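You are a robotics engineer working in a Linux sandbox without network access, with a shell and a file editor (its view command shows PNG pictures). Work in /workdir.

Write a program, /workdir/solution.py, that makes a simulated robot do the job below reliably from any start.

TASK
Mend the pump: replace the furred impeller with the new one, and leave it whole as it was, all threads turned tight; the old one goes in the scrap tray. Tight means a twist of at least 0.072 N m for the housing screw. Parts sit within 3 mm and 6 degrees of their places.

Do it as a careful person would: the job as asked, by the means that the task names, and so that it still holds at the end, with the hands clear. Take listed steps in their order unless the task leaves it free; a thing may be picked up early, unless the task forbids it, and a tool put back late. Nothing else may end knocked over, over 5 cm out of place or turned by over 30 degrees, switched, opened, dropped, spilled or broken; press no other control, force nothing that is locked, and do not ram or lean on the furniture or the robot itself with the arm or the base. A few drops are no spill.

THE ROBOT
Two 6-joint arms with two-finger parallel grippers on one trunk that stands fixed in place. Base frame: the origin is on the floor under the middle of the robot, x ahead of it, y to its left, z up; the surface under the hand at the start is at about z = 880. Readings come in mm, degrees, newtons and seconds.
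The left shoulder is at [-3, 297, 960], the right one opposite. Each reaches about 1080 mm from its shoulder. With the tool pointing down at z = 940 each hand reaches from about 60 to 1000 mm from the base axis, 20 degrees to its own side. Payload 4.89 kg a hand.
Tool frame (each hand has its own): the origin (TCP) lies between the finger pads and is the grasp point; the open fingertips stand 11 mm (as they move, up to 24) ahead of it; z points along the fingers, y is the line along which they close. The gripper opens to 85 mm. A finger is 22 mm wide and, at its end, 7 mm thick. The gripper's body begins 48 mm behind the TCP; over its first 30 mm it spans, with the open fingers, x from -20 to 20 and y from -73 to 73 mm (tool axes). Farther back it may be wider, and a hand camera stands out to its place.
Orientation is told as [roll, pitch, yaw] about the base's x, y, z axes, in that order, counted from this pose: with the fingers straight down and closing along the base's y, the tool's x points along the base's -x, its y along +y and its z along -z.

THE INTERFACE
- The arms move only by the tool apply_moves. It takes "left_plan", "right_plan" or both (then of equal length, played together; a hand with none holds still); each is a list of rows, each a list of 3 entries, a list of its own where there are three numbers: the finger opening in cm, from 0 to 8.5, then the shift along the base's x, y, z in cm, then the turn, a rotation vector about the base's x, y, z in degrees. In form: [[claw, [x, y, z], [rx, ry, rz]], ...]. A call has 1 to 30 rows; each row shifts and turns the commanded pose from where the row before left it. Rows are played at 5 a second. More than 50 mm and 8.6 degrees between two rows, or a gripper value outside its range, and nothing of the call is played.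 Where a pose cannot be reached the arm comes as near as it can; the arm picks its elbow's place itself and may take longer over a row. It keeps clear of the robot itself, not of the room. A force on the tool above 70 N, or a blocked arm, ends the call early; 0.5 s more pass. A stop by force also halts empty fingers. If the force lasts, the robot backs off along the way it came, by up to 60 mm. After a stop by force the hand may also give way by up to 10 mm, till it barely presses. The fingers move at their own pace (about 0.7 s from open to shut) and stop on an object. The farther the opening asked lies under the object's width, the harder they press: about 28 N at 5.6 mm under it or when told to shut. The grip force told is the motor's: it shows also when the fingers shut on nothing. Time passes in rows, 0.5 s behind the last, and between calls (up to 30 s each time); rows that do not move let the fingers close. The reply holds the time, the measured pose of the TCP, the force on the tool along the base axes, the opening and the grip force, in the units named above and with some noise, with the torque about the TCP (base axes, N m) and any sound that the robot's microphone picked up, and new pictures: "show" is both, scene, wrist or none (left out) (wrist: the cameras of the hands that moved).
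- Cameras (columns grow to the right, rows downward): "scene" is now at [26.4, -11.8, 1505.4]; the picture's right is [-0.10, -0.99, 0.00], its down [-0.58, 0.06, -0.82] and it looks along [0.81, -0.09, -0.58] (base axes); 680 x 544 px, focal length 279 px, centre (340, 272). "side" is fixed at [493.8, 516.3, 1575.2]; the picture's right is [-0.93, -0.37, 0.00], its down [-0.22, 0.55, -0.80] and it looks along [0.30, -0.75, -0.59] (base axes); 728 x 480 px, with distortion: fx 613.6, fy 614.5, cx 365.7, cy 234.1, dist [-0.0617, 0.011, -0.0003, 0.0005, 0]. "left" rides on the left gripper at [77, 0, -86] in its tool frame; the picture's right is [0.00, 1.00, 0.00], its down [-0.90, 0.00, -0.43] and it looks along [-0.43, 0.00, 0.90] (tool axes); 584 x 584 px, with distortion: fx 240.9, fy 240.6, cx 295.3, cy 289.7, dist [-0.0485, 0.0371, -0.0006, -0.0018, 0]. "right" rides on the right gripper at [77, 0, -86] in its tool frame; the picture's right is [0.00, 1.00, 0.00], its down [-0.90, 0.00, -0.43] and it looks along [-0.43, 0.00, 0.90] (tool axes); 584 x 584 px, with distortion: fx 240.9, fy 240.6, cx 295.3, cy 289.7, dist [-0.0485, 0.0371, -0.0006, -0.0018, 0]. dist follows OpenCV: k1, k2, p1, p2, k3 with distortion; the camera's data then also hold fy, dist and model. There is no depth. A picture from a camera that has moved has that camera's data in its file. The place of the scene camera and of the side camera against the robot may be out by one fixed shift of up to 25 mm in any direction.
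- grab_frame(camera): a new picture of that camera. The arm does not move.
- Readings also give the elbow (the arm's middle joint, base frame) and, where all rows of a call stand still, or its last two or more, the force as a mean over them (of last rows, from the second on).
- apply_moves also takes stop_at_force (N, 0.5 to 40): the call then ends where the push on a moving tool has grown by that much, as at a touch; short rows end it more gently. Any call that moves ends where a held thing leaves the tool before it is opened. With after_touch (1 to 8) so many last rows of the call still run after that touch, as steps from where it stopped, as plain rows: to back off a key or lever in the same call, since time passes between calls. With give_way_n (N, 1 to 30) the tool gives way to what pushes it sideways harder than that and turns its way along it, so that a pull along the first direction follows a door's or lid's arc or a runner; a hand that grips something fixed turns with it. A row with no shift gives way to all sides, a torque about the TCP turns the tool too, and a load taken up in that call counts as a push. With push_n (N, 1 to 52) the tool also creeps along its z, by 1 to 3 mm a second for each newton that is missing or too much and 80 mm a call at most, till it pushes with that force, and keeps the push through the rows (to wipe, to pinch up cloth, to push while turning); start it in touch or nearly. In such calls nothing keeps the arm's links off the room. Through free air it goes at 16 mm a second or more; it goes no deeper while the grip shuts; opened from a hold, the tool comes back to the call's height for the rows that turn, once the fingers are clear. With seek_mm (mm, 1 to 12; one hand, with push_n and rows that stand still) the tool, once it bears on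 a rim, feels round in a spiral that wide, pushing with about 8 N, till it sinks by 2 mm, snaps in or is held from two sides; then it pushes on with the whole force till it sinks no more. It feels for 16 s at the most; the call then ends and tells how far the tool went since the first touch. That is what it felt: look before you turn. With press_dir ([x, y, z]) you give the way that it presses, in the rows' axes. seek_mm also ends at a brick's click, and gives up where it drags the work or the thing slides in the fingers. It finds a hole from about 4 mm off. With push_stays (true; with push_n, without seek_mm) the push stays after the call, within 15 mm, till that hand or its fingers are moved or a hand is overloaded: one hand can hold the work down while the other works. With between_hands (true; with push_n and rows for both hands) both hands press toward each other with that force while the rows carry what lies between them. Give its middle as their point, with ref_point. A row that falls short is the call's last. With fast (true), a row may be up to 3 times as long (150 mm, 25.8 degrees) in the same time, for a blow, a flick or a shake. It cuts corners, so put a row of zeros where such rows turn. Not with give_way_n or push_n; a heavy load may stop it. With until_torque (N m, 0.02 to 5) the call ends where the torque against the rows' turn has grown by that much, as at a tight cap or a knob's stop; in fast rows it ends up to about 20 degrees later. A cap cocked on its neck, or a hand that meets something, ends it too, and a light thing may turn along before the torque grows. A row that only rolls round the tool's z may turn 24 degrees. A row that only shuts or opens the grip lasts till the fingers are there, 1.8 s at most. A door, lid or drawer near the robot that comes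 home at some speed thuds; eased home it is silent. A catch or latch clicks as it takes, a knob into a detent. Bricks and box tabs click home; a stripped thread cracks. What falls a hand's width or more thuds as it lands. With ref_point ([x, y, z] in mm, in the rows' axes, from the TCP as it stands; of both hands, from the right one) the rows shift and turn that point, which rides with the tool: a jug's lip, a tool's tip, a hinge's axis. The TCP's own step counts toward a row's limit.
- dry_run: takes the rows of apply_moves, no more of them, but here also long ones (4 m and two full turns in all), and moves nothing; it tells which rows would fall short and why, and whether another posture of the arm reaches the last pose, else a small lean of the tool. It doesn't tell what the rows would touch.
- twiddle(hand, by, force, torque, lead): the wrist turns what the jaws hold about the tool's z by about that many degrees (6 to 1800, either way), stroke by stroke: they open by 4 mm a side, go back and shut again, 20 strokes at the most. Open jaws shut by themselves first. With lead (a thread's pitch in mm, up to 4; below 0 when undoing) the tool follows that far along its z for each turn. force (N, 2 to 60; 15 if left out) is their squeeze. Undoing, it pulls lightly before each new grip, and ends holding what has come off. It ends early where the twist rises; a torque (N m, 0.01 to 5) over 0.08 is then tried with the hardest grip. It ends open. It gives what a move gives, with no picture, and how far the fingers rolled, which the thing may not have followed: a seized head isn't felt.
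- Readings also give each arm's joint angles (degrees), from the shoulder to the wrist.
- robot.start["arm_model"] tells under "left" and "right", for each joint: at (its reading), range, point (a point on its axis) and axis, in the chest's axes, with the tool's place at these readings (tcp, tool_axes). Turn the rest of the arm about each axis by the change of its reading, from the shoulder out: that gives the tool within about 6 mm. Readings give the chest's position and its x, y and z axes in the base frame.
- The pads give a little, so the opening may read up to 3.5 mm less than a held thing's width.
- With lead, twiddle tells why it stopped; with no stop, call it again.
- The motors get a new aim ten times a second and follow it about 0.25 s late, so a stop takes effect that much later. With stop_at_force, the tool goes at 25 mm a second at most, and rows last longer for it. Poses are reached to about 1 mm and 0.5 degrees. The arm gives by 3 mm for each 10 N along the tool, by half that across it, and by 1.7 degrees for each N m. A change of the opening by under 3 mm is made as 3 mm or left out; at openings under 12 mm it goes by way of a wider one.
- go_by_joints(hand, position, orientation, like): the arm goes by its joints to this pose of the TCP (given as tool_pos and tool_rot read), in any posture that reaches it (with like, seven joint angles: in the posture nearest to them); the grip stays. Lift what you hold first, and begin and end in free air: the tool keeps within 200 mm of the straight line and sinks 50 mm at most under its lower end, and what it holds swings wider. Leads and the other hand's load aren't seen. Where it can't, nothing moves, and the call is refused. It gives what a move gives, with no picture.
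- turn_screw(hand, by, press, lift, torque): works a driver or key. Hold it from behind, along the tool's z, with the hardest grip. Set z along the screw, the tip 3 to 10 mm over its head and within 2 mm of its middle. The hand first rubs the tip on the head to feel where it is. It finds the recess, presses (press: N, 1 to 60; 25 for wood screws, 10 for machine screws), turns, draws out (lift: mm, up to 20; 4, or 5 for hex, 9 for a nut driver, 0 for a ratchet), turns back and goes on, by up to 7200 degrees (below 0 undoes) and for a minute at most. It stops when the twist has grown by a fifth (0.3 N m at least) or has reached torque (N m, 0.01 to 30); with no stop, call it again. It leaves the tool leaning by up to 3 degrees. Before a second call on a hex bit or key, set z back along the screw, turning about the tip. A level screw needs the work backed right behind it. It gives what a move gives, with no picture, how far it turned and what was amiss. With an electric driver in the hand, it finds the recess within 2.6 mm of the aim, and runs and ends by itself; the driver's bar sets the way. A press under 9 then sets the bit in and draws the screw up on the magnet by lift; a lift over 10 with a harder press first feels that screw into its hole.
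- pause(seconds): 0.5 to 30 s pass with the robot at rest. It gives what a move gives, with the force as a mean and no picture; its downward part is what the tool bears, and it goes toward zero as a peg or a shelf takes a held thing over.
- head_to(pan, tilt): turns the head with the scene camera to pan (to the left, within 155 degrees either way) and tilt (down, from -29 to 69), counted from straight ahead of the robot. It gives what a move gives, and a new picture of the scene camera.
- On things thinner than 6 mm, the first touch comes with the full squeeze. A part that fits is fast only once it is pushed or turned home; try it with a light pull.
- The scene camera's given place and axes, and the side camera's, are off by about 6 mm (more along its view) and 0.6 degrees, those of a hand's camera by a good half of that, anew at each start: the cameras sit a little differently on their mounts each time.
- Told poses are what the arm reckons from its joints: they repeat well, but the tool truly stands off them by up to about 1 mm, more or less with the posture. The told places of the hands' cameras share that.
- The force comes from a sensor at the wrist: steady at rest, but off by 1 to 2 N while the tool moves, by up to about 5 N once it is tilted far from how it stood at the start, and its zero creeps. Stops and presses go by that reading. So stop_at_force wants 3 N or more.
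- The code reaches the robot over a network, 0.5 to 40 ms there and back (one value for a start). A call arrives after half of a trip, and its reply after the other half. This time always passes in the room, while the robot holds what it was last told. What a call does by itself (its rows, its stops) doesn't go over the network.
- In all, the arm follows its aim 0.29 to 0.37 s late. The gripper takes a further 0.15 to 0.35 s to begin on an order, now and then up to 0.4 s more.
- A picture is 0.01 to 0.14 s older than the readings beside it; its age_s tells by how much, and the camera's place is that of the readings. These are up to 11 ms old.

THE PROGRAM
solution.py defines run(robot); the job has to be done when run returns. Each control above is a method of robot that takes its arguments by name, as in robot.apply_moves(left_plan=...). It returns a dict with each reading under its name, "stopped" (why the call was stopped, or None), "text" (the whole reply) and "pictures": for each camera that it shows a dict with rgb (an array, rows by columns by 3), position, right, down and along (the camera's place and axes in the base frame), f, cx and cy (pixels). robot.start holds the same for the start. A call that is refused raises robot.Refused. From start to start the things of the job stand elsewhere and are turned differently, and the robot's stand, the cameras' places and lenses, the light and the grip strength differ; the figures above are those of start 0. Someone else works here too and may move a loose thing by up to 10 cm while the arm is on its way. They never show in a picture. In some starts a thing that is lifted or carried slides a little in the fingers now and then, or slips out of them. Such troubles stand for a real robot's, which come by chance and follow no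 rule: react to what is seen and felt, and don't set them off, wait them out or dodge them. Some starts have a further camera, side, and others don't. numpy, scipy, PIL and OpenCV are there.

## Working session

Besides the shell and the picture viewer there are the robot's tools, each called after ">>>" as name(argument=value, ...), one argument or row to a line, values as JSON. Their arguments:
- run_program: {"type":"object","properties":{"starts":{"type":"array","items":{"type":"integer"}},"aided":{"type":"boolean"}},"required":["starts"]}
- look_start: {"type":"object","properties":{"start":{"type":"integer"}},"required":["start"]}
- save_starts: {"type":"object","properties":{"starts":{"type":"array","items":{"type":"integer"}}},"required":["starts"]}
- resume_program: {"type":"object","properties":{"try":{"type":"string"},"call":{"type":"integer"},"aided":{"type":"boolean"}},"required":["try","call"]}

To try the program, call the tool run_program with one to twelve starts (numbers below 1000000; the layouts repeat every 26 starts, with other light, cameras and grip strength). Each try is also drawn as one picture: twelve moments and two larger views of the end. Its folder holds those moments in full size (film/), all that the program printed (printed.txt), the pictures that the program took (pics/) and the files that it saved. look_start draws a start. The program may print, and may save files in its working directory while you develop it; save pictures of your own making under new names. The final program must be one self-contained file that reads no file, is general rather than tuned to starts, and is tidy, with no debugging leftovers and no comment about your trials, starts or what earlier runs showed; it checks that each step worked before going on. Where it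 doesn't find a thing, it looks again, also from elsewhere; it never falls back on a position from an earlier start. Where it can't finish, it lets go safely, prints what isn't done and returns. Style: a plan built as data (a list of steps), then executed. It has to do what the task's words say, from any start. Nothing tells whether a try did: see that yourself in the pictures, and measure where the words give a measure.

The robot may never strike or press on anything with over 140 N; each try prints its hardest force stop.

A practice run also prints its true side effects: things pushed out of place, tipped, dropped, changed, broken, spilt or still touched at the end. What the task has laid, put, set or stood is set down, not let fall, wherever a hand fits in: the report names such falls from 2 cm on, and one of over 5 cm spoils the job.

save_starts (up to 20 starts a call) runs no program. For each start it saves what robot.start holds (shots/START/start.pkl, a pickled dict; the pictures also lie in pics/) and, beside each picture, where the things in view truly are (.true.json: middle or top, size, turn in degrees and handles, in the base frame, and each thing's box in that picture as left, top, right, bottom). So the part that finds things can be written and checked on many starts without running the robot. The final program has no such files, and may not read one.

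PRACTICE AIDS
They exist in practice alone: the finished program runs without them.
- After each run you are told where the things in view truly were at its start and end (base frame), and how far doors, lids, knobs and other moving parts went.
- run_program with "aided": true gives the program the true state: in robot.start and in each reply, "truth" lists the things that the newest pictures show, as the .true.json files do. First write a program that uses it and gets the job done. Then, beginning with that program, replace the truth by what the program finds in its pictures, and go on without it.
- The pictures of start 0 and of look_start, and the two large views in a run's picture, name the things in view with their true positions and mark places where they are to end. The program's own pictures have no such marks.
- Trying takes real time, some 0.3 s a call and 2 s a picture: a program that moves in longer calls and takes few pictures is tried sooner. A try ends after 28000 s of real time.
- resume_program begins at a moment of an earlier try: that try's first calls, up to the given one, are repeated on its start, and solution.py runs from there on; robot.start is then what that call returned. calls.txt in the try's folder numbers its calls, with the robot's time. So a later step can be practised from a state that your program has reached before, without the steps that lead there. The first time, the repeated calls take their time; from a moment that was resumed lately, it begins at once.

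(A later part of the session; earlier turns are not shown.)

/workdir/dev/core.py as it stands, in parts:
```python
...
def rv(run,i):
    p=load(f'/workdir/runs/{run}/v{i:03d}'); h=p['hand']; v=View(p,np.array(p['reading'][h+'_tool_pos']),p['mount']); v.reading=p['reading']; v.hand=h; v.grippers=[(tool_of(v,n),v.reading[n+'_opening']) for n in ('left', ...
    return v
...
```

>>> run_program(
  starts=[212,213,214,215,216,217,218,219,220,221,222,223],
)

```text
start 212: the program ran to its end; ended at 965 s after 435 calls; force stops 0; side effects: none; picture: runs/047_start212/film.png
truly, at the start (base frame, mm): new impeller middle [776.0, -239.0, 903.0], turned 108.0 degrees; pump housing middle [836.0, -120.0, 998.0], turned -90.0 degrees; housing screw middle [845.0, -168.0, 957.0], turned -90.0 degrees; drainpump scrap top [855.0, 70.0, 894.0], turned -90.0 degrees
truly, at the end (base frame, mm): new impeller middle [846.0, -120.0, 969.0], turned 92.0 degrees; pump housing middle [836.0, -121.0, 998.0], turned -90.0 degrees; housing screw middle [846.0, -72.0, 957.0], turned 153.0 degrees; housing screw middle [846.0, -168.0, 957.0], turned 55.0 degrees; furred impeller middle [857.0, 70.0, 907.0], turned -60.0 degrees; drainpump scrap top [855.0, 70.0, 894.0], turned -90.0 degrees; cross screwdriver middle [905.0, -293.0, 905.0], turned -91.0 degrees; pump motor middle [846.0, -120.0, 934.0], turned -90.0 degrees; drain pump job board middle [855.0, -120.0, 893.0], turned -90.0 degrees
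truly, parts that move: ticket printer power switch turns from 0 (shut) to 24 (open) degrees: -0 at the start, -0 to -0 on the way, -0 at the end; ticket printer lid turns from 0 (shut) to 95 (open) degrees: -0 at the start, -0 to -0 on the way, -0 at the end; tickets drawer slides from 0 (shut) to 390 (open) mm: 0 at the start, 0 to 0 on the way, 0 at the end; bag sealer timer dial turns from -80 (shut) to 80 (open) degrees: -80 at the start, -80 to -80 on the way, -80 at the end; bag sealer arm turns from 0 (shut) to 18 (open) degrees: -0 at the start, -0 to -0 on the way, -0 at the end
[ WARN:0@919.649] global loadsave.cpp:1063 imwrite_ Unsupported depth image for selected encoder is fallbacked to CV_8U.
Done: the pump has its new impeller and both screws are tight.

start 213: the program ran to its end; ended at 1365 s after 654 calls; force stops 0; side effects: none; picture: runs/047_start213/film.png
truly, at the start (base frame, mm): new impeller middle [714.0, -140.0, 902.0], turned 20.0 degrees; strainer middle [795.0, 30.0, 981.0], turned -90.0 degrees; pump housing middle [786.0, 30.0, 998.0], turned -90.0 degrees; housing screw middle [795.0, -18.0, 957.0], turned -90.0 degrees; furred impeller middle [795.0, 30.0, 969.0], turned -90.0 degrees; drainpump scrap top [805.0, 220.0, 894.0], turned -90.0 degrees; cross screwdriver middle [855.0, -145.0, 905.0], turned -90.0 degrees
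truly, at the end (base frame, mm): new impeller middle [795.0, 30.0, 969.0], turned 31.0 degrees; strainer middle [794.0, 30.0, 981.0], turned -90.0 degrees; pump housing middle [786.0, 30.0, 998.0], turned -91.0 degrees; housing screw middle [795.0, -18.0, 957.0], turned 95.0 degrees; furred impeller middle [805.0, 220.0, 907.0], turned -61.0 degrees; drainpump scrap top [805.0, 220.0, 894.0], turned -90.0 degrees; scrap tray middle [805.0, 220.0, 904.0], turned -90.0 degrees; cross screwdriver middle [856.0, -145.0, 905.0], turned -92.0 degrees; washed stamp middle [950.0, -310.0, 915.0], turned -90.0 degrees
truly, parts that move: ticket printer power switch turns from 0 (shut) to 24 (open) degrees: -0 at the start, -0 to -0 on the way, -0 at the end; ticket printer print key slides from 0 (shut) to 3 (open) mm: -0 at the start, -0 to -0 on the way, -0 at the end; ticket printer lid turns from 0 (shut) to 95 (open) degrees: -0 at the start, -0 to -0 on the way, -0 at the end; tickets drawer slides from 0 (shut) to 390 (open) mm: 0 at the start, 0 to 0 on the way, 0 at the end
[ WARN:0@900.930] global loadsave.cpp:1063 imwrite_ Unsupported depth image for selected encoder is fallbacked to CV_8U.
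Trying to tighten the second screw: the screwdriver's tip has not met the screw.
Trying to tighten the second screw: the screwdriver's tip has not met the screw.
Trying to tighten the second screw: the screwdriver's tip has not met the screw.
Trying to tighten the second screw: the screwdriver's tip has not met the screw.
Trying to tighten the second screw: the screwdriver's tip has not met the screw.
Not done: tighten the second screw; put the screwdriver back; clear the hands.

start 214: the program ran to its end; ended at 995 s after 444 calls; force stops 0; side effects: none; picture: runs/047_start214/film.png
truly, at the start (base frame, mm): new impeller middle [714.0, -198.0, 902.0], turned -148.0 degrees; pump housing middle [786.0, -70.0, 998.0], turned -90.0 degrees; housing screw middle [795.0, -118.0, 957.0], turned -90.0 degrees; drainpump scrap top [805.0, 120.0, 894.0], turned -90.0 degrees
truly, at the end (base frame, mm): new impeller middle [795.0, -70.0, 969.0], turned -149.0 degrees; pump housing middle [786.0, -70.0, 998.0], turned -90.0 degrees; housing screw middle [795.0, -22.0, 957.0], turned 143.0 degrees; housing screw middle [795.0, -118.0, 957.0], turned 104.0 degrees; furred impeller middle [806.0, 120.0, 907.0], turned -59.0 degrees; drainpump scrap top [805.0, 120.0, 894.0], turned -90.0 degrees; cross screwdriver middle [856.0, -245.0, 905.0], turned -91.0 degrees; scrap tray middle [805.0, 120.0, 904.0], turned -90.0 degrees; pump motor middle [795.0, -70.0, 934.0], turned -90.0 degrees; washed stamp middle [950.0, -410.0, 915.0], turned -90.0 degrees
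truly, parts that move: ticket printer power switch turns from 0 (shut) to 24 (open) degrees: -0 at the start, -0 to -0 on the way, -0 at the end; ticket printer print key slides from 0 (shut) to 3 (open) mm: -0 at the start, -0 to -0 on the way, -0 at the end; ticket printer lid turns from 0 (shut) to 95 (open) degrees: -0 at the start, -0 to -0 on the way, -0 at the end; tickets drawer slides from 0 (shut) to 390 (open) mm: 0 at the start, 0 to 0 on the way, 0 at the end; bag sealer timer dial turns from -80 (shut) to 80 (open) degrees: -80 at the start, -80 to -80 on the way, -80 at the end; bag sealer arm turns from 0 (shut) to 18 (open) degrees: -0 at the start, -0 to -0 on the way, -0 at the end
Trying to undo the first screw: the screwdriver has slipped out of the right hand.
[ WARN:0@984.130] global loadsave.cpp:1063 imwrite_ Unsupported depth image for selected encoder is fallbacked to CV_8U.
Done: the pump has its new impeller and both screws are tight.

start 215: the program ran to its end; ended at 909 s after 410 calls; force stops 0; side effects: none; picture: runs/047_start215/film.png
truly, at the start (base frame, mm): new impeller middle [737.0, -79.0, 903.0], turned 178.0 degrees; pump housing middle [736.0, 80.0, 998.0], turned -90.0 degrees; housing screw middle [745.0, 128.0, 957.0], turned -90.0 degrees; drainpump scrap top [755.0, 270.0, 894.0], turned -90.0 degrees; cross screwdriver middle [805.0, -95.0, 905.0], turned -90.0 degrees; pump motor middle [745.0, 80.0, 934.0], turned -90.0 degrees; drain pump job board middle [755.0, 80.0, 893.0], turned -90.0 degrees; scrap tray middle [755.0, 270.0, 904.0], turned -90.0 degrees
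truly, at the end (base frame, mm): new impeller middle [741.0, 125.0, 976.0], turned -155.0 degrees; pump housing middle [733.0, 122.0, 1004.0], turned -94.0 degrees; housing screw middle [745.0, 174.0, 968.0], turned 80.0 degrees; housing screw middle [738.0, 79.0, 958.0], turned 131.0 degrees; furred impeller middle [761.0, 309.0, 907.0], turned -64.0 degrees; drainpump scrap top [761.0, 309.0, 894.0], turned -93.0 degrees; scrap tray middle [761.0, 309.0, 904.0], turned -93.0 degrees; pump motor middle [742.0, 129.0, 940.0], turned -94.0 degrees; washed stamp middle [900.0, -260.0, 915.0], turned -90.0 degrees; drain pump job board middle [751.0, 120.0, 893.0], turned -93.0 degrees; cross screwdriver middle [806.0, -96.0, 905.0], turned -91.0 degrees
truly, parts that move: ticket printer power switch turns from 0 (shut) to 24 (open) degrees: -0 at the start, -0 to -0 on the way, -0 at the end; ticket printer print key slides from 0 (shut) to 3 (open) mm: -0 at the start, -0 to -0 on the way, -0 at the end; ticket printer lid turns from 0 (shut) to 95 (open) degrees: -0 at the start, -0 to -0 on the way, -0 at the end; tickets drawer slides from 0 (shut) to 390 (open) mm: 0 at the start, 0 to 0 on the way, 0 at the end
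[ WARN:0@912.174] global loadsave.cpp:1063 imwrite_ Unsupported depth image for selected encoder is fallbacked to CV_8U.
Done: the pump has its new impeller and both screws are tight.

start 216: the program ran to its end; ended at 1490 s after 695 calls; force stops 0; side effects: none; picture: runs/047_start216/film.png
truly, at the start (base frame, mm): new impeller middle [753.0, -221.0, 903.0], turned 61.0 degrees; pump housing middle [786.0, -70.0, 998.0], turned -90.0 degrees; housing screw middle [795.0, -22.0, 957.0], turned -90.0 degrees; drainpump scrap top [805.0, 120.0, 894.0], turned -90.0 degrees
truly, at the end (base frame, mm): new impeller middle [795.0, -70.0, 969.0], turned 88.0 degrees; pump housing middle [786.0, -69.0, 998.0], turned -90.0 degrees; housing screw middle [799.0, -25.0, 964.0], turned 145.0 degrees; housing screw middle [796.0, -118.0, 962.0], turned 177.0 degrees; furred impeller middle [806.0, 119.0, 907.0], turned -59.0 degrees; drainpump scrap top [805.0, 120.0, 894.0], turned -90.0 degrees; cross screwdriver middle [851.0, -245.0, 905.0], turned -90.0 degrees; scrap tray middle [805.0, 120.0, 904.0], turned -90.0 degrees; pump motor middle [795.0, -70.0, 934.0], turned -90.0 degrees; washed stamp middle [950.0, -410.0, 915.0], turned -90.0 degrees
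truly, parts that move: ticket printer power switch turns from 0 (shut) to 24 (open) degrees: -0 at the start, -0 to -0 on the way, -0 at the end; ticket printer print key slides from 0 (shut) to 3 (open) mm: -0 at the start, -0 to -0 on the way, -0 at the end; ticket printer lid turns from 0 (shut) to 95 (open) degrees: -0 at the start, -0 to -0 on the way, -0 at the end; tickets drawer slides from 0 (shut) to 390 (open) mm: 0 at the start, 0 to 0 on the way, 0 at the end; bag sealer timer dial turns from -80 (shut) to 80 (open) degrees: -80 at the start, -80 to -80 on the way, -80 at the end; bag sealer arm turns from 0 (shut) to 18 (open) degrees: -0 at the start, -0 to -0 on the way, -0 at the end
[ WARN:0@915.380] global loadsave.cpp:1063 imwrite_ Unsupported depth image for selected encoder is fallbacked to CV_8U.
Trying to fit the new impeller: the new impeller does not sit right.
Trying to tighten the first screw: the screwdriver's tip has not met the screw.
Trying to tighten the first screw: the screwdriver's tip has not met the screw.
Trying to tighten the first screw: the screwdriver's tip has not met the screw.
Trying to tighten the first screw: the screwdriver's tip has not met the screw.
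Trying to fetch the first screw: the screwdriver has slipped out of the right hand.
Trying to tighten the first screw: the screwdriver is not to be made out in the hand.
Not done: tighten the first screw; tighten the second screw; put the screwdriver back; clear the hands.

start 217: the program ran to its end; ended at 990 s after 426 calls; force stops 0; side effects: none; picture: runs/047_start217/film.png
truly, at the start (base frame, mm): new impeller middle [775.0, -150.0, 903.0], turned -90.0 degrees; pump housing middle [786.0, -20.0, 998.0], turned -90.0 degrees; housing screw middle [795.0, 28.0, 957.0], turned -90.0 degrees; drainpump scrap top [841.0, 103.0, 894.0], turned -180.0 degrees
truly, at the end (base frame, mm): new impeller middle [795.0, -21.0, 969.0], turned -90.0 degrees; pump housing middle [786.0, -21.0, 998.0], turned -90.0 degrees; housing screw middle [795.0, 27.0, 957.0], turned 119.0 degrees; housing screw middle [795.0, -69.0, 957.0], turned 119.0 degrees; furred impeller middle [841.0, 104.0, 907.0], turned -90.0 degrees; drainpump scrap top [841.0, 103.0, 894.0], turned -180.0 degrees; cross screwdriver middle [855.0, -195.0, 905.0], turned -91.0 degrees; washed stamp middle [950.0, -360.0, 915.0], turned -90.0 degrees; scrap tray middle [841.0, 103.0, 904.0], turned -180.0 degrees
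truly, parts that move: ticket printer power switch turns from 0 (shut) to 24 (open) degrees: -0 at the start, -0 to -0 on the way, -0 at the end; ticket printer print key slides from 0 (shut) to 3 (open) mm: -0 at the start, -0 to -0 on the way, -0 at the end; ticket printer lid turns from 0 (shut) to 95 (open) degrees: -0 at the start, -0 to -0 on the way, -0 at the end; tickets drawer slides from 0 (shut) to 390 (open) mm: 0 at the start, 0 to 0 on the way, 0 at the end; bag sealer timer dial turns from -80 (shut) to 80 (open) degrees: -80 at the start, -80 to -80 on the way, -80 at the end; bag sealer arm turns from 0 (shut) to 18 (open) degrees: -0 at the start, -0 to -0 on the way, -0 at the end
[ WARN:0@948.237] global loadsave.cpp:1063 imwrite_ Unsupported depth image for selected encoder is fallbacked to CV_8U.
Done: the pump has its new impeller and both screws are tight.

start 218: the program ran to its end; ended at 930 s after 415 calls; force stops 0; side effects: none; picture: runs/047_start218/film.png
truly, at the start (base frame, mm): new impeller middle [713.0, -114.0, 902.0], turned -176.0 degrees; pump housing middle [786.0, 30.0, 998.0], turned -90.0 degrees; housing screw middle [795.0, 78.0, 957.0], turned -90.0 degrees; drainpump scrap top [805.0, 220.0, 894.0], turned -90.0 degrees
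truly, at the end (base frame, mm): new impeller middle [794.0, 34.0, 969.0], turned -149.0 degrees; pump housing middle [785.0, 34.0, 998.0], turned -90.0 degrees; housing screw middle [794.0, 82.0, 957.0], turned 101.0 degrees; housing screw middle [794.0, -14.0, 957.0], turned 131.0 degrees; furred impeller middle [804.0, 225.0, 907.0], turned -61.0 degrees; drainpump scrap top [805.0, 224.0, 894.0], turned -90.0 degrees; scrap tray middle [805.0, 224.0, 904.0], turned -90.0 degrees; cross screwdriver middle [856.0, -145.0, 905.0], turned -91.0 degrees; washed stamp middle [950.0, -310.0, 915.0], turned -90.0 degrees
truly, parts that move: ticket printer power switch turns from 0 (shut) to 24 (open) degrees: -0 at the start, -0 to -0 on the way, -0 at the end; ticket printer print key slides from 0 (shut) to 3 (open) mm: -0 at the start, -0 to -0 on the way, -0 at the end; ticket printer lid turns from 0 (shut) to 95 (open) degrees: -0 at the start, -0 to -0 on the way, -0 at the end; hand vacuum power button slides from 0 (shut) to 2 (open) mm: -0 at the start, -0 to -0 on the way, -0 at the end; tickets drawer slides from 0 (shut) to 390 (open) mm: 0 at the start, 0 to 0 on the way, 0 at the end
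[ WARN:0@913.705] global loadsave.cpp:1063 imwrite_ Unsupported depth image for selected encoder is fallbacked to CV_8U.
Done: the pump has its new impeller and both screws are tight.

start 219: the program ran to its end; ended at 968 s after 422 calls; force stops 0; side effects: none; picture: runs/047_start219/film.png
truly, at the start (base frame, mm): new impeller middle [846.0, -224.0, 903.0], turned -169.0 degrees; pump housing middle [836.0, -120.0, 998.0], turned -90.0 degrees; housing screw middle [845.0, -168.0, 957.0], turned -90.0 degrees; drainpump scrap top [855.0, 70.0, 894.0], turned -90.0 degrees; scrap tray middle [855.0, 70.0, 904.0], turned -90.0 degrees
truly, at the end (base frame, mm): new impeller middle [845.0, -119.0, 969.0], turned 145.0 degrees; pump housing middle [836.0, -120.0, 998.0], turned -90.0 degrees; housing screw middle [845.0, -72.0, 957.0], turned 134.0 degrees; housing screw middle [845.0, -168.0, 957.0], turned 126.0 degrees; furred impeller middle [857.0, 70.0, 907.0], turned -60.0 degrees; drainpump scrap top [855.0, 70.0, 894.0], turned -90.0 degrees; cross screwdriver middle [906.0, -294.0, 905.0], turned -90.0 degrees; pump motor middle [845.0, -120.0, 934.0], turned -90.0 degrees; drain pump job board middle [855.0, -120.0, 893.0], turned -90.0 degrees
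truly, parts that move: ticket printer power switch turns from 0 (shut) to 24 (open) degrees: -0 at the start, -0 to -0 on the way, -0 at the end; ticket printer print key slides from 0 (shut) to 3 (open) mm: -0 at the start, -0 to -0 on the way, -0 at the end; ticket printer lid turns from 0 (shut) to 95 (open) degrees: -0 at the start, -0 to -0 on the way, -0 at the end; tickets drawer slides from 0 (shut) to 390 (open) mm: 0 at the start, 0 to 0 on the way, 0 at the end; bag sealer timer dial turns from -80 (shut) to 80 (open) degrees: -80 at the start, -80 to -80 on the way, -80 at the end; bag sealer arm turns from 0 (shut) to 18 (open) degrees: -0 at the start, -0 to -0 on the way, -0 at the end
[ WARN:0@931.129] global loadsave.cpp:1063 imwrite_ Unsupported depth image for selected encoder is fallbacked to CV_8U.
Done: the pump has its new impeller and both screws are tight.

start 220: the program ran to its end; ended at 1416 s after 650 calls; force stops 0; side effects: none; picture: runs/047_start220/film.png
truly, at the start (base frame, mm): new impeller middle [714.0, -249.0, 902.0], turned 111.0 degrees; pump housing middle [786.0, -120.0, 998.0], turned -90.0 degrees; housing screw middle [795.0, -72.0, 957.0], turned -90.0 degrees; drainpump scrap top [805.0, 70.0, 894.0], turned -90.0 degrees; pump motor middle [795.0, -120.0, 934.0], turned -90.0 degrees; cross screwdriver middle [855.0, -295.0, 905.0], turned -90.0 degrees; drain pump job board middle [805.0, -120.0, 893.0], turned -90.0 degrees
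truly, at the end (base frame, mm): new impeller middle [795.0, -121.0, 969.0], turned 150.0 degrees; pump housing middle [785.0, -121.0, 998.0], turned -90.0 degrees; housing screw middle [795.0, -72.0, 957.0], turned -169.0 degrees; furred impeller middle [805.0, 69.0, 907.0], turned -60.0 degrees; drainpump scrap top [805.0, 70.0, 894.0], turned -90.0 degrees; pump motor middle [795.0, -120.0, 934.0], turned -90.0 degrees; drain pump job board middle [805.0, -121.0, 893.0], turned -90.0 degrees; cross screwdriver middle [942.0, -324.0, 895.0], turned -98.0 degrees; washed stamp middle [950.0, -460.0, 915.0], turned -90.0 degrees; scrap tray middle [805.0, 70.0, 904.0], turned -90.0 degrees
truly, parts that move: ticket printer power switch turns from 0 (shut) to 24 (open) degrees: -0 at the start, -0 to -0 on the way, -0 at the end; ticket printer print key slides from 0 (shut) to 3 (open) mm: -0 at the start, -0 to -0 on the way, -0 at the end; ticket printer lid turns from 0 (shut) to 95 (open) degrees: -0 at the start, -0 to -0 on the way, -0 at the end; tickets drawer slides from 0 (shut) to 390 (open) mm: 0 at the start, 0 to 0 on the way, 0 at the end; bag sealer timer dial turns from -80 (shut) to 80 (open) degrees: -80 at the start, -80 to -80 on the way, -80 at the end; bag sealer arm turns from 0 (shut) to 18 (open) degrees: -0 at the start, -0 to -0 on the way, -0 at the end
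[ WARN:0@926.975] global loadsave.cpp:1063 imwrite_ Unsupported depth image for selected encoder is fallbacked to CV_8U.
Trying to take off the housing: the housing has slipped out of the right hand.
Trying to tighten the first screw: the screwdriver's tip has not met the screw.
Trying to tighten the second screw: the screwdriver's tip has not met the screw.
Trying to fetch the second screw: the screwdriver has slipped out of the right hand.
Trying to put the screwdriver back: the screwdriver has slipped out of the right hand.
Done: the pump has its new impeller and both screws are tight.

start 221: the program ran to its end; ended at 1065 s after 483 calls; force stops 0; side effects: none; picture: runs/047_start221/film.png
truly, at the start (base frame, mm): new impeller middle [755.0, -185.0, 903.0], turned 51.0 degrees; strainer middle [795.0, -20.0, 981.0], turned -90.0 degrees; pump housing middle [786.0, -20.0, 998.0], turned -90.0 degrees; housing screw middle [795.0, 28.0, 957.0], turned -90.0 degrees; housing screw middle [795.0, -68.0, 957.0], turned -90.0 degrees; furred impeller middle [795.0, -20.0, 969.0], turned -90.0 degrees; drainpump scrap top [805.0, 170.0, 894.0], turned -90.0 degrees; pump motor middle [795.0, -20.0, 934.0], turned -90.0 degrees; cross screwdriver middle [855.0, -195.0, 905.0], turned -90.0 degrees; drain pump job board middle [805.0, -20.0, 893.0], turned -90.0 degrees
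truly, at the end (base frame, mm): new impeller middle [796.0, -20.0, 969.0], turned 70.0 degrees; strainer middle [795.0, -21.0, 981.0], turned -90.0 degrees; pump housing middle [786.0, -20.0, 998.0], turned -90.0 degrees; housing screw middle [796.0, 28.0, 957.0], turned 145.0 degrees; housing screw middle [795.0, -68.0, 957.0], turned 135.0 degrees; furred impeller middle [807.0, 169.0, 907.0], turned -57.0 degrees; drainpump scrap top [805.0, 170.0, 894.0], turned -90.0 degrees; scrap tray middle [805.0, 170.0, 904.0], turned -90.0 degrees; cross screwdriver middle [856.0, -193.0, 905.0], turned -90.0 degrees; washed stamp middle [950.0, -360.0, 915.0], turned -90.0 degrees
truly, parts that move: ticket printer power switch turns from 0 (shut) to 24 (open) degrees: -0 at the start, -0 to -0 on the way, -0 at the end; ticket printer print key slides from 0 (shut) to 3 (open) mm: -0 at the start, -0 to -0 on the way, -0 at the end; tickets drawer slides from 0 (shut) to 390 (open) mm: 0 at the start, 0 to 0 on the way, 0 at the end; bag sealer timer dial turns from -80 (shut) to 80 (open) degrees: -80 at the start, -80 to -80 on the way, -80 at the end; bag sealer arm turns from 0 (shut) to 18 (open) degrees: -0 at the start, -0 to -0 on the way, -0 at the end
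Trying to undo the first screw: the screwdriver has slid too far in the grip.
[ WARN:0@1122.608] global loadsave.cpp:1063 imwrite_ Unsupported depth image for selected encoder is fallbacked to CV_8U.
Done: the pump has its new impeller and both screws are tight.

start 222: the program ran to its end; ended at 919 s after 401 calls; force stops 0; side effects: none; picture: runs/047_start222/film.png
truly, at the start (base frame, mm): new impeller middle [746.0, -79.0, 903.0], turned -141.0 degrees; strainer middle [795.0, 30.0, 981.0], turned -90.0 degrees; pump housing middle [786.0, 30.0, 998.0], turned -90.0 degrees; housing screw middle [795.0, 78.0, 957.0], turned -90.0 degrees; housing screw middle [795.0, -18.0, 957.0], turned -90.0 degrees; drainpump scrap top [805.0, 220.0, 894.0], turned -90.0 degrees; scrap tray middle [805.0, 220.0, 904.0], turned -90.0 degrees; pump motor middle [795.0, 30.0, 934.0], turned -90.0 degrees
truly, at the end (base frame, mm): new impeller middle [795.0, 30.0, 969.0], turned -88.0 degrees; strainer middle [795.0, 30.0, 981.0], turned -93.0 degrees; pump housing middle [786.0, 30.0, 998.0], turned -90.0 degrees; housing screw middle [795.0, 78.0, 957.0], turned 97.0 degrees; housing screw middle [795.0, -18.0, 957.0], turned 90.0 degrees; furred impeller middle [805.0, 220.0, 907.0], turned -62.0 degrees; drainpump scrap top [805.0, 220.0, 894.0], turned -90.0 degrees; scrap tray middle [805.0, 220.0, 904.0], turned -90.0 degrees; cross screwdriver middle [857.0, -145.0, 905.0], turned -91.0 degrees; washed stamp middle [950.0, -310.0, 915.0], turned -90.0 degrees
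truly, parts that move: ticket printer power switch turns from 0 (shut) to 24 (open) degrees: -0 at the start, -0 to -0 on the way, -0 at the end; ticket printer print key slides from 0 (shut) to 3 (open) mm: -0 at the start, -0 to -0 on the way, -0 at the end; ticket printer lid turns from 0 (shut) to 95 (open) degrees: -0 at the start, -0 to -0 on the way, -0 at the end; tickets drawer slides from 0 (shut) to 390 (open) mm: 0 at the start, 0 to 0 on the way, 0 at the end
[ WARN:0@909.665] global loadsave.cpp:1063 imwrite_ Unsupported depth image for selected encoder is fallbacked to CV_8U.
Done: the pump has its new impeller and both screws are tight.

start 223: the program ran to its end; ended at 985 s after 434 calls; force stops 0; side effects: none; picture: runs/047_start223/film.png
truly, at the start (base frame, mm): new impeller middle [775.0, -150.0, 903.0], turned -90.0 degrees; strainer middle [795.0, -20.0, 981.0], turned -90.0 degrees; pump housing middle [786.0, -20.0, 998.0], turned -90.0 degrees; housing screw middle [795.0, 28.0, 957.0], turned -90.0 degrees; housing screw middle [795.0, -68.0, 957.0], turned -90.0 degrees; furred impeller middle [795.0, -20.0, 969.0], turned -90.0 degrees; drainpump scrap top [805.0, 170.0, 894.0], turned -90.0 degrees; pump motor middle [795.0, -20.0, 934.0], turned -90.0 degrees; cross screwdriver middle [855.0, -195.0, 905.0], turned -90.0 degrees; drain pump job board middle [805.0, -20.0, 893.0], turned -90.0 degrees
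truly, at the end (base frame, mm): new impeller middle [796.0, -19.0, 969.0], turned -91.0 degrees; strainer middle [795.0, -20.0, 981.0], turned -90.0 degrees; pump housing middle [786.0, -20.0, 998.0], turned -90.0 degrees; housing screw middle [796.0, 28.0, 957.0], turned 140.0 degrees; housing screw middle [795.0, -68.0, 957.0], turned 124.0 degrees; furred impeller middle [806.0, 168.0, 907.0], turned -55.0 degrees; drainpump scrap top [805.0, 170.0, 894.0], turned -90.0 degrees; scrap tray middle [805.0, 170.0, 904.0], turned -90.0 degrees; cross screwdriver middle [856.0, -194.0, 905.0], turned -89.0 degrees; washed stamp middle [950.0, -360.0, 915.0], turned -90.0 degrees
truly, parts that move: ticket printer power switch turns from 0 (shut) to 24 (open) degrees: -0 at the start, -0 to -0 on the way, -0 at the end; ticket printer lid turns from 0 (shut) to 95 (open) degrees: -0 at the start, -0 to -0 on the way, -0 at the end; tickets drawer slides from 0 (shut) to 390 (open) mm: 0 at the start, 0 to 0 on the way, 0 at the end; ticket printer print key slides from 0 (shut) to 3 (open) mm: -0 at the start, -0 to -0 on the way, -0 at the end; bag sealer timer dial turns from -80 (shut) to 80 (open) degrees: -80 at the start, -80 to -80 on the way, -80 at the end; bag sealer arm turns from 0 (shut) to 18 (open) degrees: -0 at the start, -0 to -0 on the way, -0 at the end
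[ WARN:0@1015.982] global loadsave.cpp:1063 imwrite_ Unsupported depth image for selected encoder is fallbacked to CV_8U.
Done: the pump has its new impeller and both screws are tight.
```

```bash
cd /workdir; cp -r src src_bak047; python3 dev/brief.py 047_start215 520 920 | cut -c1-150
```

```text
 left [-0.06 0.2 -0.]
 p59 plate [745.84 81.3 955.63] 0.08 0.6
 p59 SEAT strainer [-0.07 0.43 0.57] 0.19 0.61 0.83
 STEP fit the housing t 536.4
 grip for housing 0 0 8.0
grip 550.1 left op 31.5 43.0
 p62 in hand housing jump 0.38 [0.15 0. 0.25] [0.07 0. 0.25] -0.14 pad 0.05 0.86
 p62 reckoned [745.84 81.25 1020.23]
 left [0.69 -0.25 0.1]
 p64 SEAT housing [0.91 0.33 -0.39] -0.39 0.15 0.89
 STEP tighten the first screw t 600.8
grip 617.0 right op 27.4 42.9
 p68 held right [-86.07 0.89 11.45] [118.39 -0.51 14.85] moved [0.44 -0.51 1.6] 0.63
grip 637.5 left op 28.9 42.8
 p68 taken [-0.06 -0. -48.35] [0.08 -0. 156.15]
    |p69 j1.3 pad0.4 s0.63 tip 1.4 0.0
    |p70 j1.9 pad-0.5 s0.66 tip -0.5 0.0
 contact [-0.49 -48.19 12.96]
   667 (-0.1 -0.3) h10.7 F4 q-0.01 |p71 j0.1 pad-0.5 s0.74 tip -0.5 0.0
   676 (-0.2 -0.3) h10.2 F5 q0.02 |p72 j0.2 pad-0.4 s0.61 tip -0.5 0.0
   684 (-0.2 -0.2) h9.5 F5 q0.0 |p73 j0.1 pad-0.5 s0.66 tip -0.5 0.0
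   692 (-0.5 -0.1) h9.0 F6 q-0.01 |p74 j0.1 pad-0.5 s0.63 tip -0.5 0.0
   702 (-0.1 -0.5) h8.4 F4 q0.0 |p75 j0.2 pad-0.5 s0.63 tip -0.5 0.0
   710 (-0.5 -0.2) h7.7 F6 q0.0 |p76 j0.4 pad-0.5 s0.68 tip -0.5 0.0
   721 (-0.4 -0.0) h7.1 F5 q0.01 |p77 j0.1 pad-0.4 s0.63 tip -0.5 0.0
   734 (-0.8 0.1) h6.7 F6 q0.01 |p78 j0.4 pad-0.5 s0.63 tip -0.5 0.0
742 (-0.8 -0.5) h6.5 F0 q-0.08 twist 0.01; twist 0.01; twist 0.08; twist 0.1; twist 0.14; STEP tighten the second screw t 753.2
    |p79 j0.0 pad-0.5 s0.68 tip -0.5 0.0
    |p80 j0.3 pad-0.6 s0.68 tip -0.5 0.0
 contact [-0.62 47.79 12.06]
   774 (-0.7 0.1) h11.0 F6 q-0.03 |p81 j0.6 pad-0.6 s0.6 tip -0.5 0.0
   784 (-0.7 0.1) h10.2 F4 q0.01 |p82 j0.4 pad-0.6 s0.68 tip -0.5 0.0
   792 (-1.0 -0.3) h9.6 F4 q-0.0 |p83 j0.3 pad-0.5 s0.6 tip -0.5 0.0
   800 (-0.6 -0.4) h8.9 F2 q-0.01 |p84 j0.2 pad-0.5 s0.61 tip -0.5 0.0
   809 (-0.7 -0.3) h8.5 F4 q0.0 |p85 j0.6 pad-0.6 s0.68 tip -0.5 0.0
   818 (-0.4 -0.2) h7.8 F4 q-0.02 |p86 j0.1 pad-0.5 s0.66 tip -0.5 0.0
   832 (-0.6 -0.2) h7.0 F4 q-0.02 |p87 j0.2 pad-0.6 s0.68 tip -0.5 0.0
   844 (-0.9 -0.1) h6.5 F6 q-0.01 |p88 j0.5 pad-0.7 s0.68 tip -0.5 0.0
854 (-0.9 -0.5) h6.5 F0 q-0.02 twist -0.0; twist 0.03; twist 0.04; twist 0.06; twist 0.09; twist 0.09; twist 0.12; twist 0.17; STEP put the screwdrive
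grip 889.7 right op 27.4 43.2
 |p89 j0.3 pad-0.5 s0.63 p89 taken [-85.6 0. 6.42] [118.9 0. 6.77]
 roll 0.09
 STEP clear the hands t 906.9
```

View /workdir/runs/047_start215/film.png

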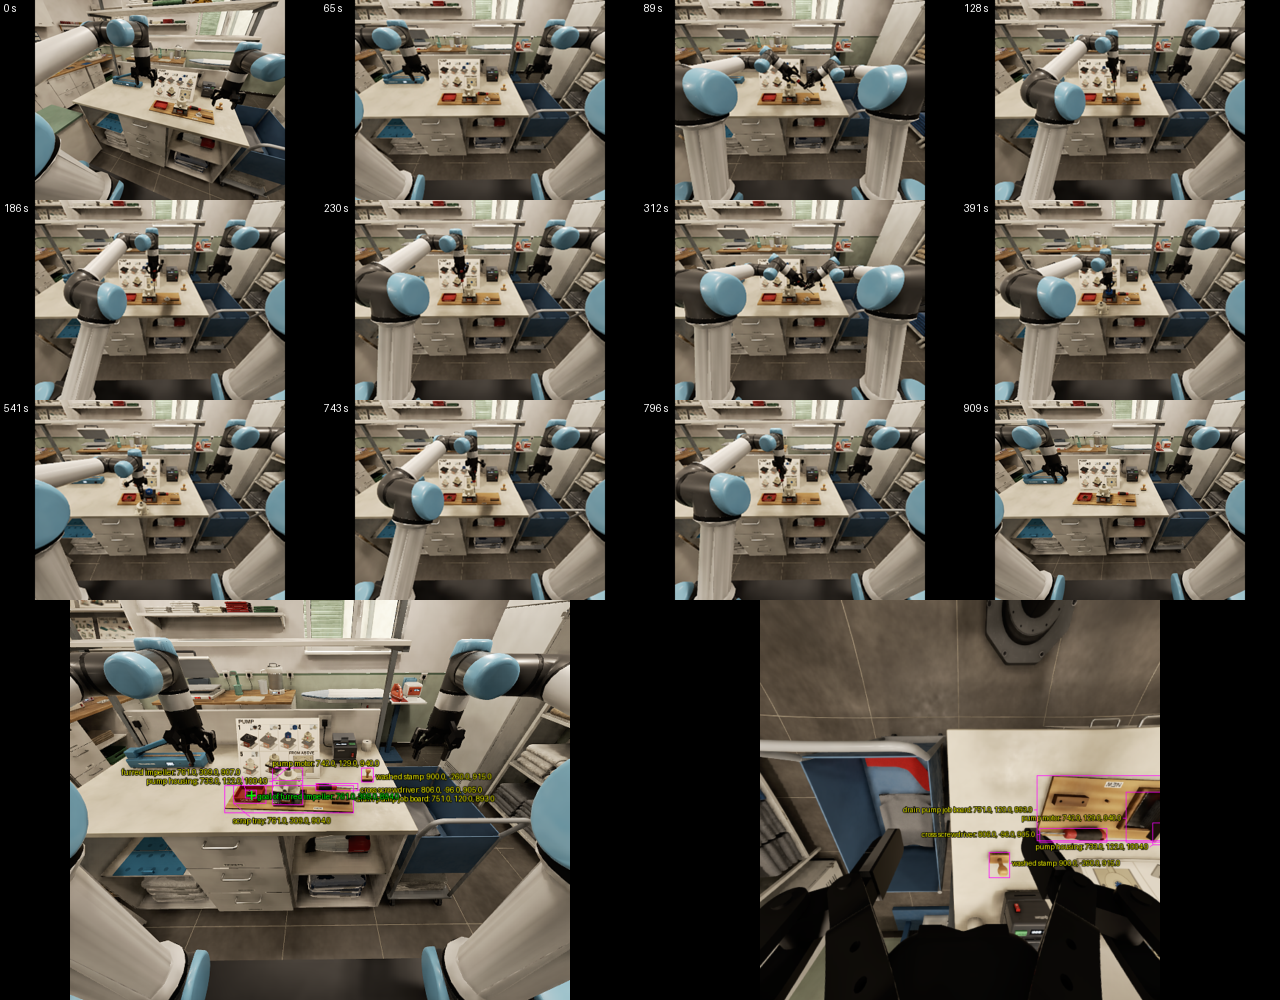

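```bash
cd /workdir && tail -32 runs/047_start215/log.txt | cut -c1-200; tail -36 runs/047_start215/calls.txt | tr '\n' ';'; ls runs/047_start215/film; python3 - <<'E'
import sys; sys.path.insert(0,'/workdir/dev')
from core import *
ims=[rv('047_start215',i).rgb for i in (88,89,90)]
cv2.imwrite('/tmp/a.png',np.hstack(ims)[...,::-1])
E
```

```text
  pic 86 left
      in hand screwdriver jump 0.14 [-0.14 -0.   -0.  ] [-0.07  0.   -0.  ] 0.0 pad -0.54 0.66
      pump [-0.    0.21  0.  ] -0.27 0.9 tip [ -0.52   0.   155.2 ]
  stroke 832.5 [-0.55 -0.23  6.97] [-2.5  1.2  4.3] -0.02 29.3
  pic 87 left
      in hand screwdriver jump 0.23 [-0.23 -0.   -0.  ] [-0.11  0.   -0.  ] -0.0 pad -0.59 0.68
      pump [0.14 0.08 0.  ] -0.16 0.85 tip [ -0.52   0.   155.2 ]
  stroke 844.1 [-0.95 -0.14  6.47] [-1.6  1.2  5.7] -0.01 29.3
  pic 88 left
      in hand screwdriver jump 0.5 [-0.5  0.  -0. ] [-0.13  0.   -0.  ] -0.0 pad -0.69 0.68
      pump [0.15 0.02 0.  ] -0.26 0.88 tip [ -0.52   0.   155.2 ]
   STOP left 854.4 stopped in row 8 (left hand): the torque grew by the amount asked; the commanded pose is now the measured one
  stroke 854.4 [-0.95 -0.45  6.46] [-1.   0.3  0.4] -0.02 29.3
   twist -0.0 [-1.02 47.55  6.46] [-0.5  1.3  5.8] 29.3
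   twist 0.03 [-1.   47.43  6.46] [-1.3  0.8  5.3] 29.3
   twist 0.04 [-0.93 47.27  6.47] [-1.5  0.8  4.7] 29.3
   twist 0.06 [-0.91 47.    6.56] [-1.   0.3  4.8] 29.3
   twist 0.09 [-1.01 47.14  6.56] [-1.8  0.1  5.6] 29.3
   twist 0.09 [-1.05 46.96  6.56] [-0.5  0.   5.7] 29.3
   twist 0.12 [-1.05 47.14  6.56] [-1.1  0.3  4.2] 29.3
   twist 0.17 [-0.95 47.14  6.67] [-1.4  0.7  6.4] 29.3
STEP put the screwdriver back t 870.4
  pic 89 left
      in hand screwdriver jump 0.29 [0.29 0.   0.  ] [-0.14  0.    0.  ] -0.0 pad -0.46 0.63
closing 179.6
grip t 889.7 right [726.8, -55.6, 1042.9] [0.3, -46.0, 89.7] F [1.3, 0.0, 0.3] T [0.05, 0.22, 0.25] op 27.4 43.2 J 79.2 -83.0 
taken [-85.6    0.     6.42] [118.9    0.     6.77]
roll 0.09
   STOP right 901.7 stopped in row 8 (right hand): the force on the tool changed by as much as was asked; the commanded pose now lies on the row's line, as far along as t
  pic 90 right
      fit screwdriver [809.54   6.77 906.02] -1.4 92.9 share 0.88 colour 1.0
STEP clear the hands t 906.9
375 851.8 s apply_moves;376 854.4 s apply_moves;377 855.6 s apply_moves;378 857.0 s apply_moves;379 858.4 s apply_moves;380 859.8 s apply_moves;381 861.2 s apply_moves;382 862.6 s apply_moves;383 864.0 s apply_moves;384 865.4 s apply_moves;385 866.8 s apply_moves;386 869.0 s apply_moves;387 870.4 s apply_moves;388 870.4 s grab_frame;389 873.4 s apply_moves;390 875.2 s apply_moves;391 879.0 s apply_moves;392 879.8 s apply_moves;393 880.9 s apply_moves;394 882.1 s apply_moves;395 883.3 s apply_moves;396 884.5 s apply_moves;397 887.5 s apply_moves;398 888.9 s apply_moves;399 889.7 s apply_moves;400 891.1 s apply_moves;401 893.1 s apply_moves;402 894.1 s apply_moves;403 896.1 s apply_moves;404 897.9 s apply_moves;405 899.5 s apply_moves;406 901.7 s apply_moves;407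 902.9 s apply_moves;408 904.7 s apply_moves;409 906.9 s apply_moves;410 909.4 s apply_moves;00_0s.png
01_65s.png
02_89s.png
03_128s.png
04_186s.png
05_230s.png
06_312s.png
07_391s.png
08_541s.png
09_743s.png
10_796s.png
11_909s.png
```

View /tmp/a.png

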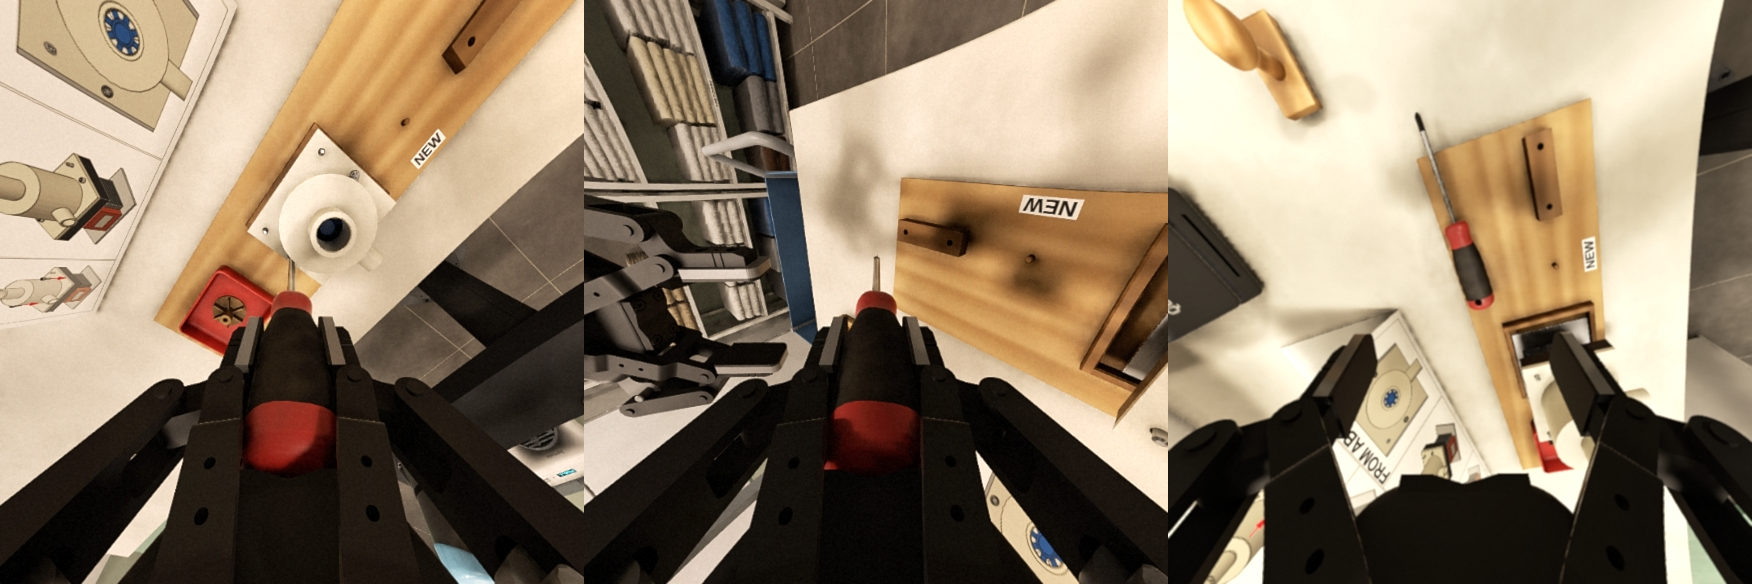

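```bash
cd /workdir && ls runs/047_start215/pics | tail -12; ls runs/047_start215/pics | grep scene; grep -n "  pump \[" runs/047_start218/log.txt | awk '{print $0}' | cut -c1-90 | awk 'NR%1==0' | tail -50
```

```text
410_left.json
410_left.png
415_left.json
415_left.png
419_left.json
419_left.png
435_scene.json
435_scene.png
439_left.json
439_left.png
456_right.json
456_right.png
000_scene.json
000_scene.png
003_scene.json
003_scene.png
092_scene.json
092_scene.png
146_scene.json
146_scene.png
382_scene.json
382_scene.png
435_scene.json
435_scene.png
71:      pump [ 0.05 -0.08  0.  ] -0.03 0.85 tip [ -1.04   0.   155.2 ]
74:      pump [0.06 0.3  0.  ] -0.01 0.81 tip [ -1.04   0.   155.2 ]
80:      pump [-0.59  0.11  0.  ] 0.06 0.91 tip [ -1.04   0.   155.2 ]
84:      pump [ 0.38 -0.16  0.  ] 0.06 0.89 tip [ -1.04   0.   155.2 ]
88:      pump [-0.06  0.13  0.  ] 0.06 0.89 tip [ -1.04   0.   155.2 ]
92:      pump [-0.03  0.02  0.  ] 0.05 0.86 tip [ -1.04   0.   155.2 ]
96:      pump [-0.09  0.01  0.  ] 0.07 0.9 tip [ -1.04   0.   155.2 ]
100:      pump [0.02 0.16 0.  ] 0.05 0.9 tip [ -1.04   0.   155.2 ]
104:      pump [ 0.18 -0.13  0.  ] 0.04 0.89 tip [ -1.04   0.   155.2 ]
108:      pump [-0.03 -0.14  0.  ] 0.04 0.89 tip [ -1.88   0.   155.19]
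113:      pump [-0.12 -0.24  0.  ] 0.07 0.76 tip [ -0.82   0.   155.2 ]
116:      pump [-0.1   0.33  0.  ] 0.03 0.81 tip [ -0.82   0.   155.2 ]
122:      pump [-0.21 -0.08  0.  ] -0.04 0.79 tip [ -0.82   0.   155.2 ]
126:      pump [0.09 0.28 0.  ] -0.1 0.77 tip [ -0.82   0.   155.2 ]
130:      pump [ 0.18 -0.32  0.  ] -0.04 0.77 tip [ -0.82   0.   155.2 ]
134:      pump [-0.05  0.18  0.  ] -0.03 0.77 tip [ -0.82   0.   155.2 ]
138:      pump [ 0.   -0.09  0.  ] -0.1 0.8 tip [ -0.82   0.   155.2 ]
142:      pump [0.03 0.04 0.  ] -0.12 0.77 tip [ -0.82   0.   155.2 ]
146:      pump [-0.01 -0.08  0.  ] -0.13 0.78 tip [ -0.82   0.   155.2 ]
150:      pump [ 0.09 -0.11  0.  ] -0.19 0.75 tip [ -0.82   0.   155.2 ]
305:      pump [-0.07  0.06  0.  ] -0.75 0.87 tip [ -0.87  -0.   155.2 ]
308:      pump [0.   0.56 0.  ] -0.59 0.7 tip [ -0.87  -0.   155.2 ]
314:      pump [ 0.23 -0.06  0.  ] -0.54 0.69 tip [ -0.87  -0.   155.2 ]
318:      pump [-0.13 -0.01  0.  ] -0.56 0.71 tip [ -0.87  -0.   155.2 ]
322:      pump [-0.03 -0.07  0.  ] -0.52 0.7 tip [ -0.87  -0.   155.2 ]
326:      pump [0.24 0.04 0.  ] -0.49 0.72 tip [ -0.87  -0.   155.2 ]
330:      pump [0.02 0.08 0.  ] -0.5 0.72 tip [ -0.87  -0.   155.2 ]
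334:      pump [-0.2  -0.15  0.  ] -0.55 0.7 tip [ -0.87  -0.   155.2 ]
338:      pump [0.01 0.04 0.  ] -0.58 0.71 tip [ -0.87  -0.   155.2 ]
342:      pump [ 0.1  -0.07  0.  ] -0.57 0.7 tip [ -0.87  -0.   155.2 ]
356:      pump [-0.13 -0.47  0.  ] -0.6 0.69 tip [ -0.87  -0.   155.2 ]
359:      pump [0.29 0.21 0.  ] -0.67 0.91 tip [ -0.87  -0.   155.2 ]
365:      pump [-0.11  0.2   0.  ] -0.71 0.92 tip [ -0.87  -0.   155.2 ]
369:      pump [ 0.08 -0.12  0.  ] -0.73 0.93 tip [ -0.87  -0.   155.2 ]
373:      pump [ 0.02 -0.15  0.  ] -0.73 0.91 tip [ -0.87  -0.   155.2 ]
377:      pump [-0.01  0.    0.  ] -0.73 0.94 tip [ -0.87  -0.   155.2 ]
381:      pump [0.06 0.34 0.  ] -0.76 0.91 tip [ -0.87  -0.   155.2 ]
385:      pump [ 0.14 -0.31  0.  ] -0.75 0.9 tip [ -0.87  -0.   155.2 ]
389:      pump [0.09 0.17 0.  ] -0.76 0.91 tip [ -0.87  -0.   155.2 ]
393:      pump [-0.04 -0.02  0.  ] -0.79 0.91 tip [ -0.87  -0.   155.2 ]
```

```bash
cd /workdir && python3 - <<'E'
import cv2, numpy as np
def crop(p,box=(230,170,430,290),k=4):
    im=cv2.imread(p); return cv2.resize(im[box[1]:box[3],box[0]:box[2]],None,fx=k,fy=k,interpolation=cv2.INTER_CUBIC)
import glob
r='runs/047_start215/'
a=[crop(r+'pics/382_scene.png'),crop(r+'pics/435_scene.png'),crop(r+'film/11_909s.png')]
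s=sorted(glob.glob('runs/047_start218/pics/*_scene.png'))
b=[crop(s[-2]),crop(s[-1]),crop(sorted(glob.glob('runs/047_start218/film/*'))[-1])]
cv2.imwrite('/tmp/a.png',np.hstack([np.vstack(a),np.vstack(b)]))
E
```

```text
(no output)
```

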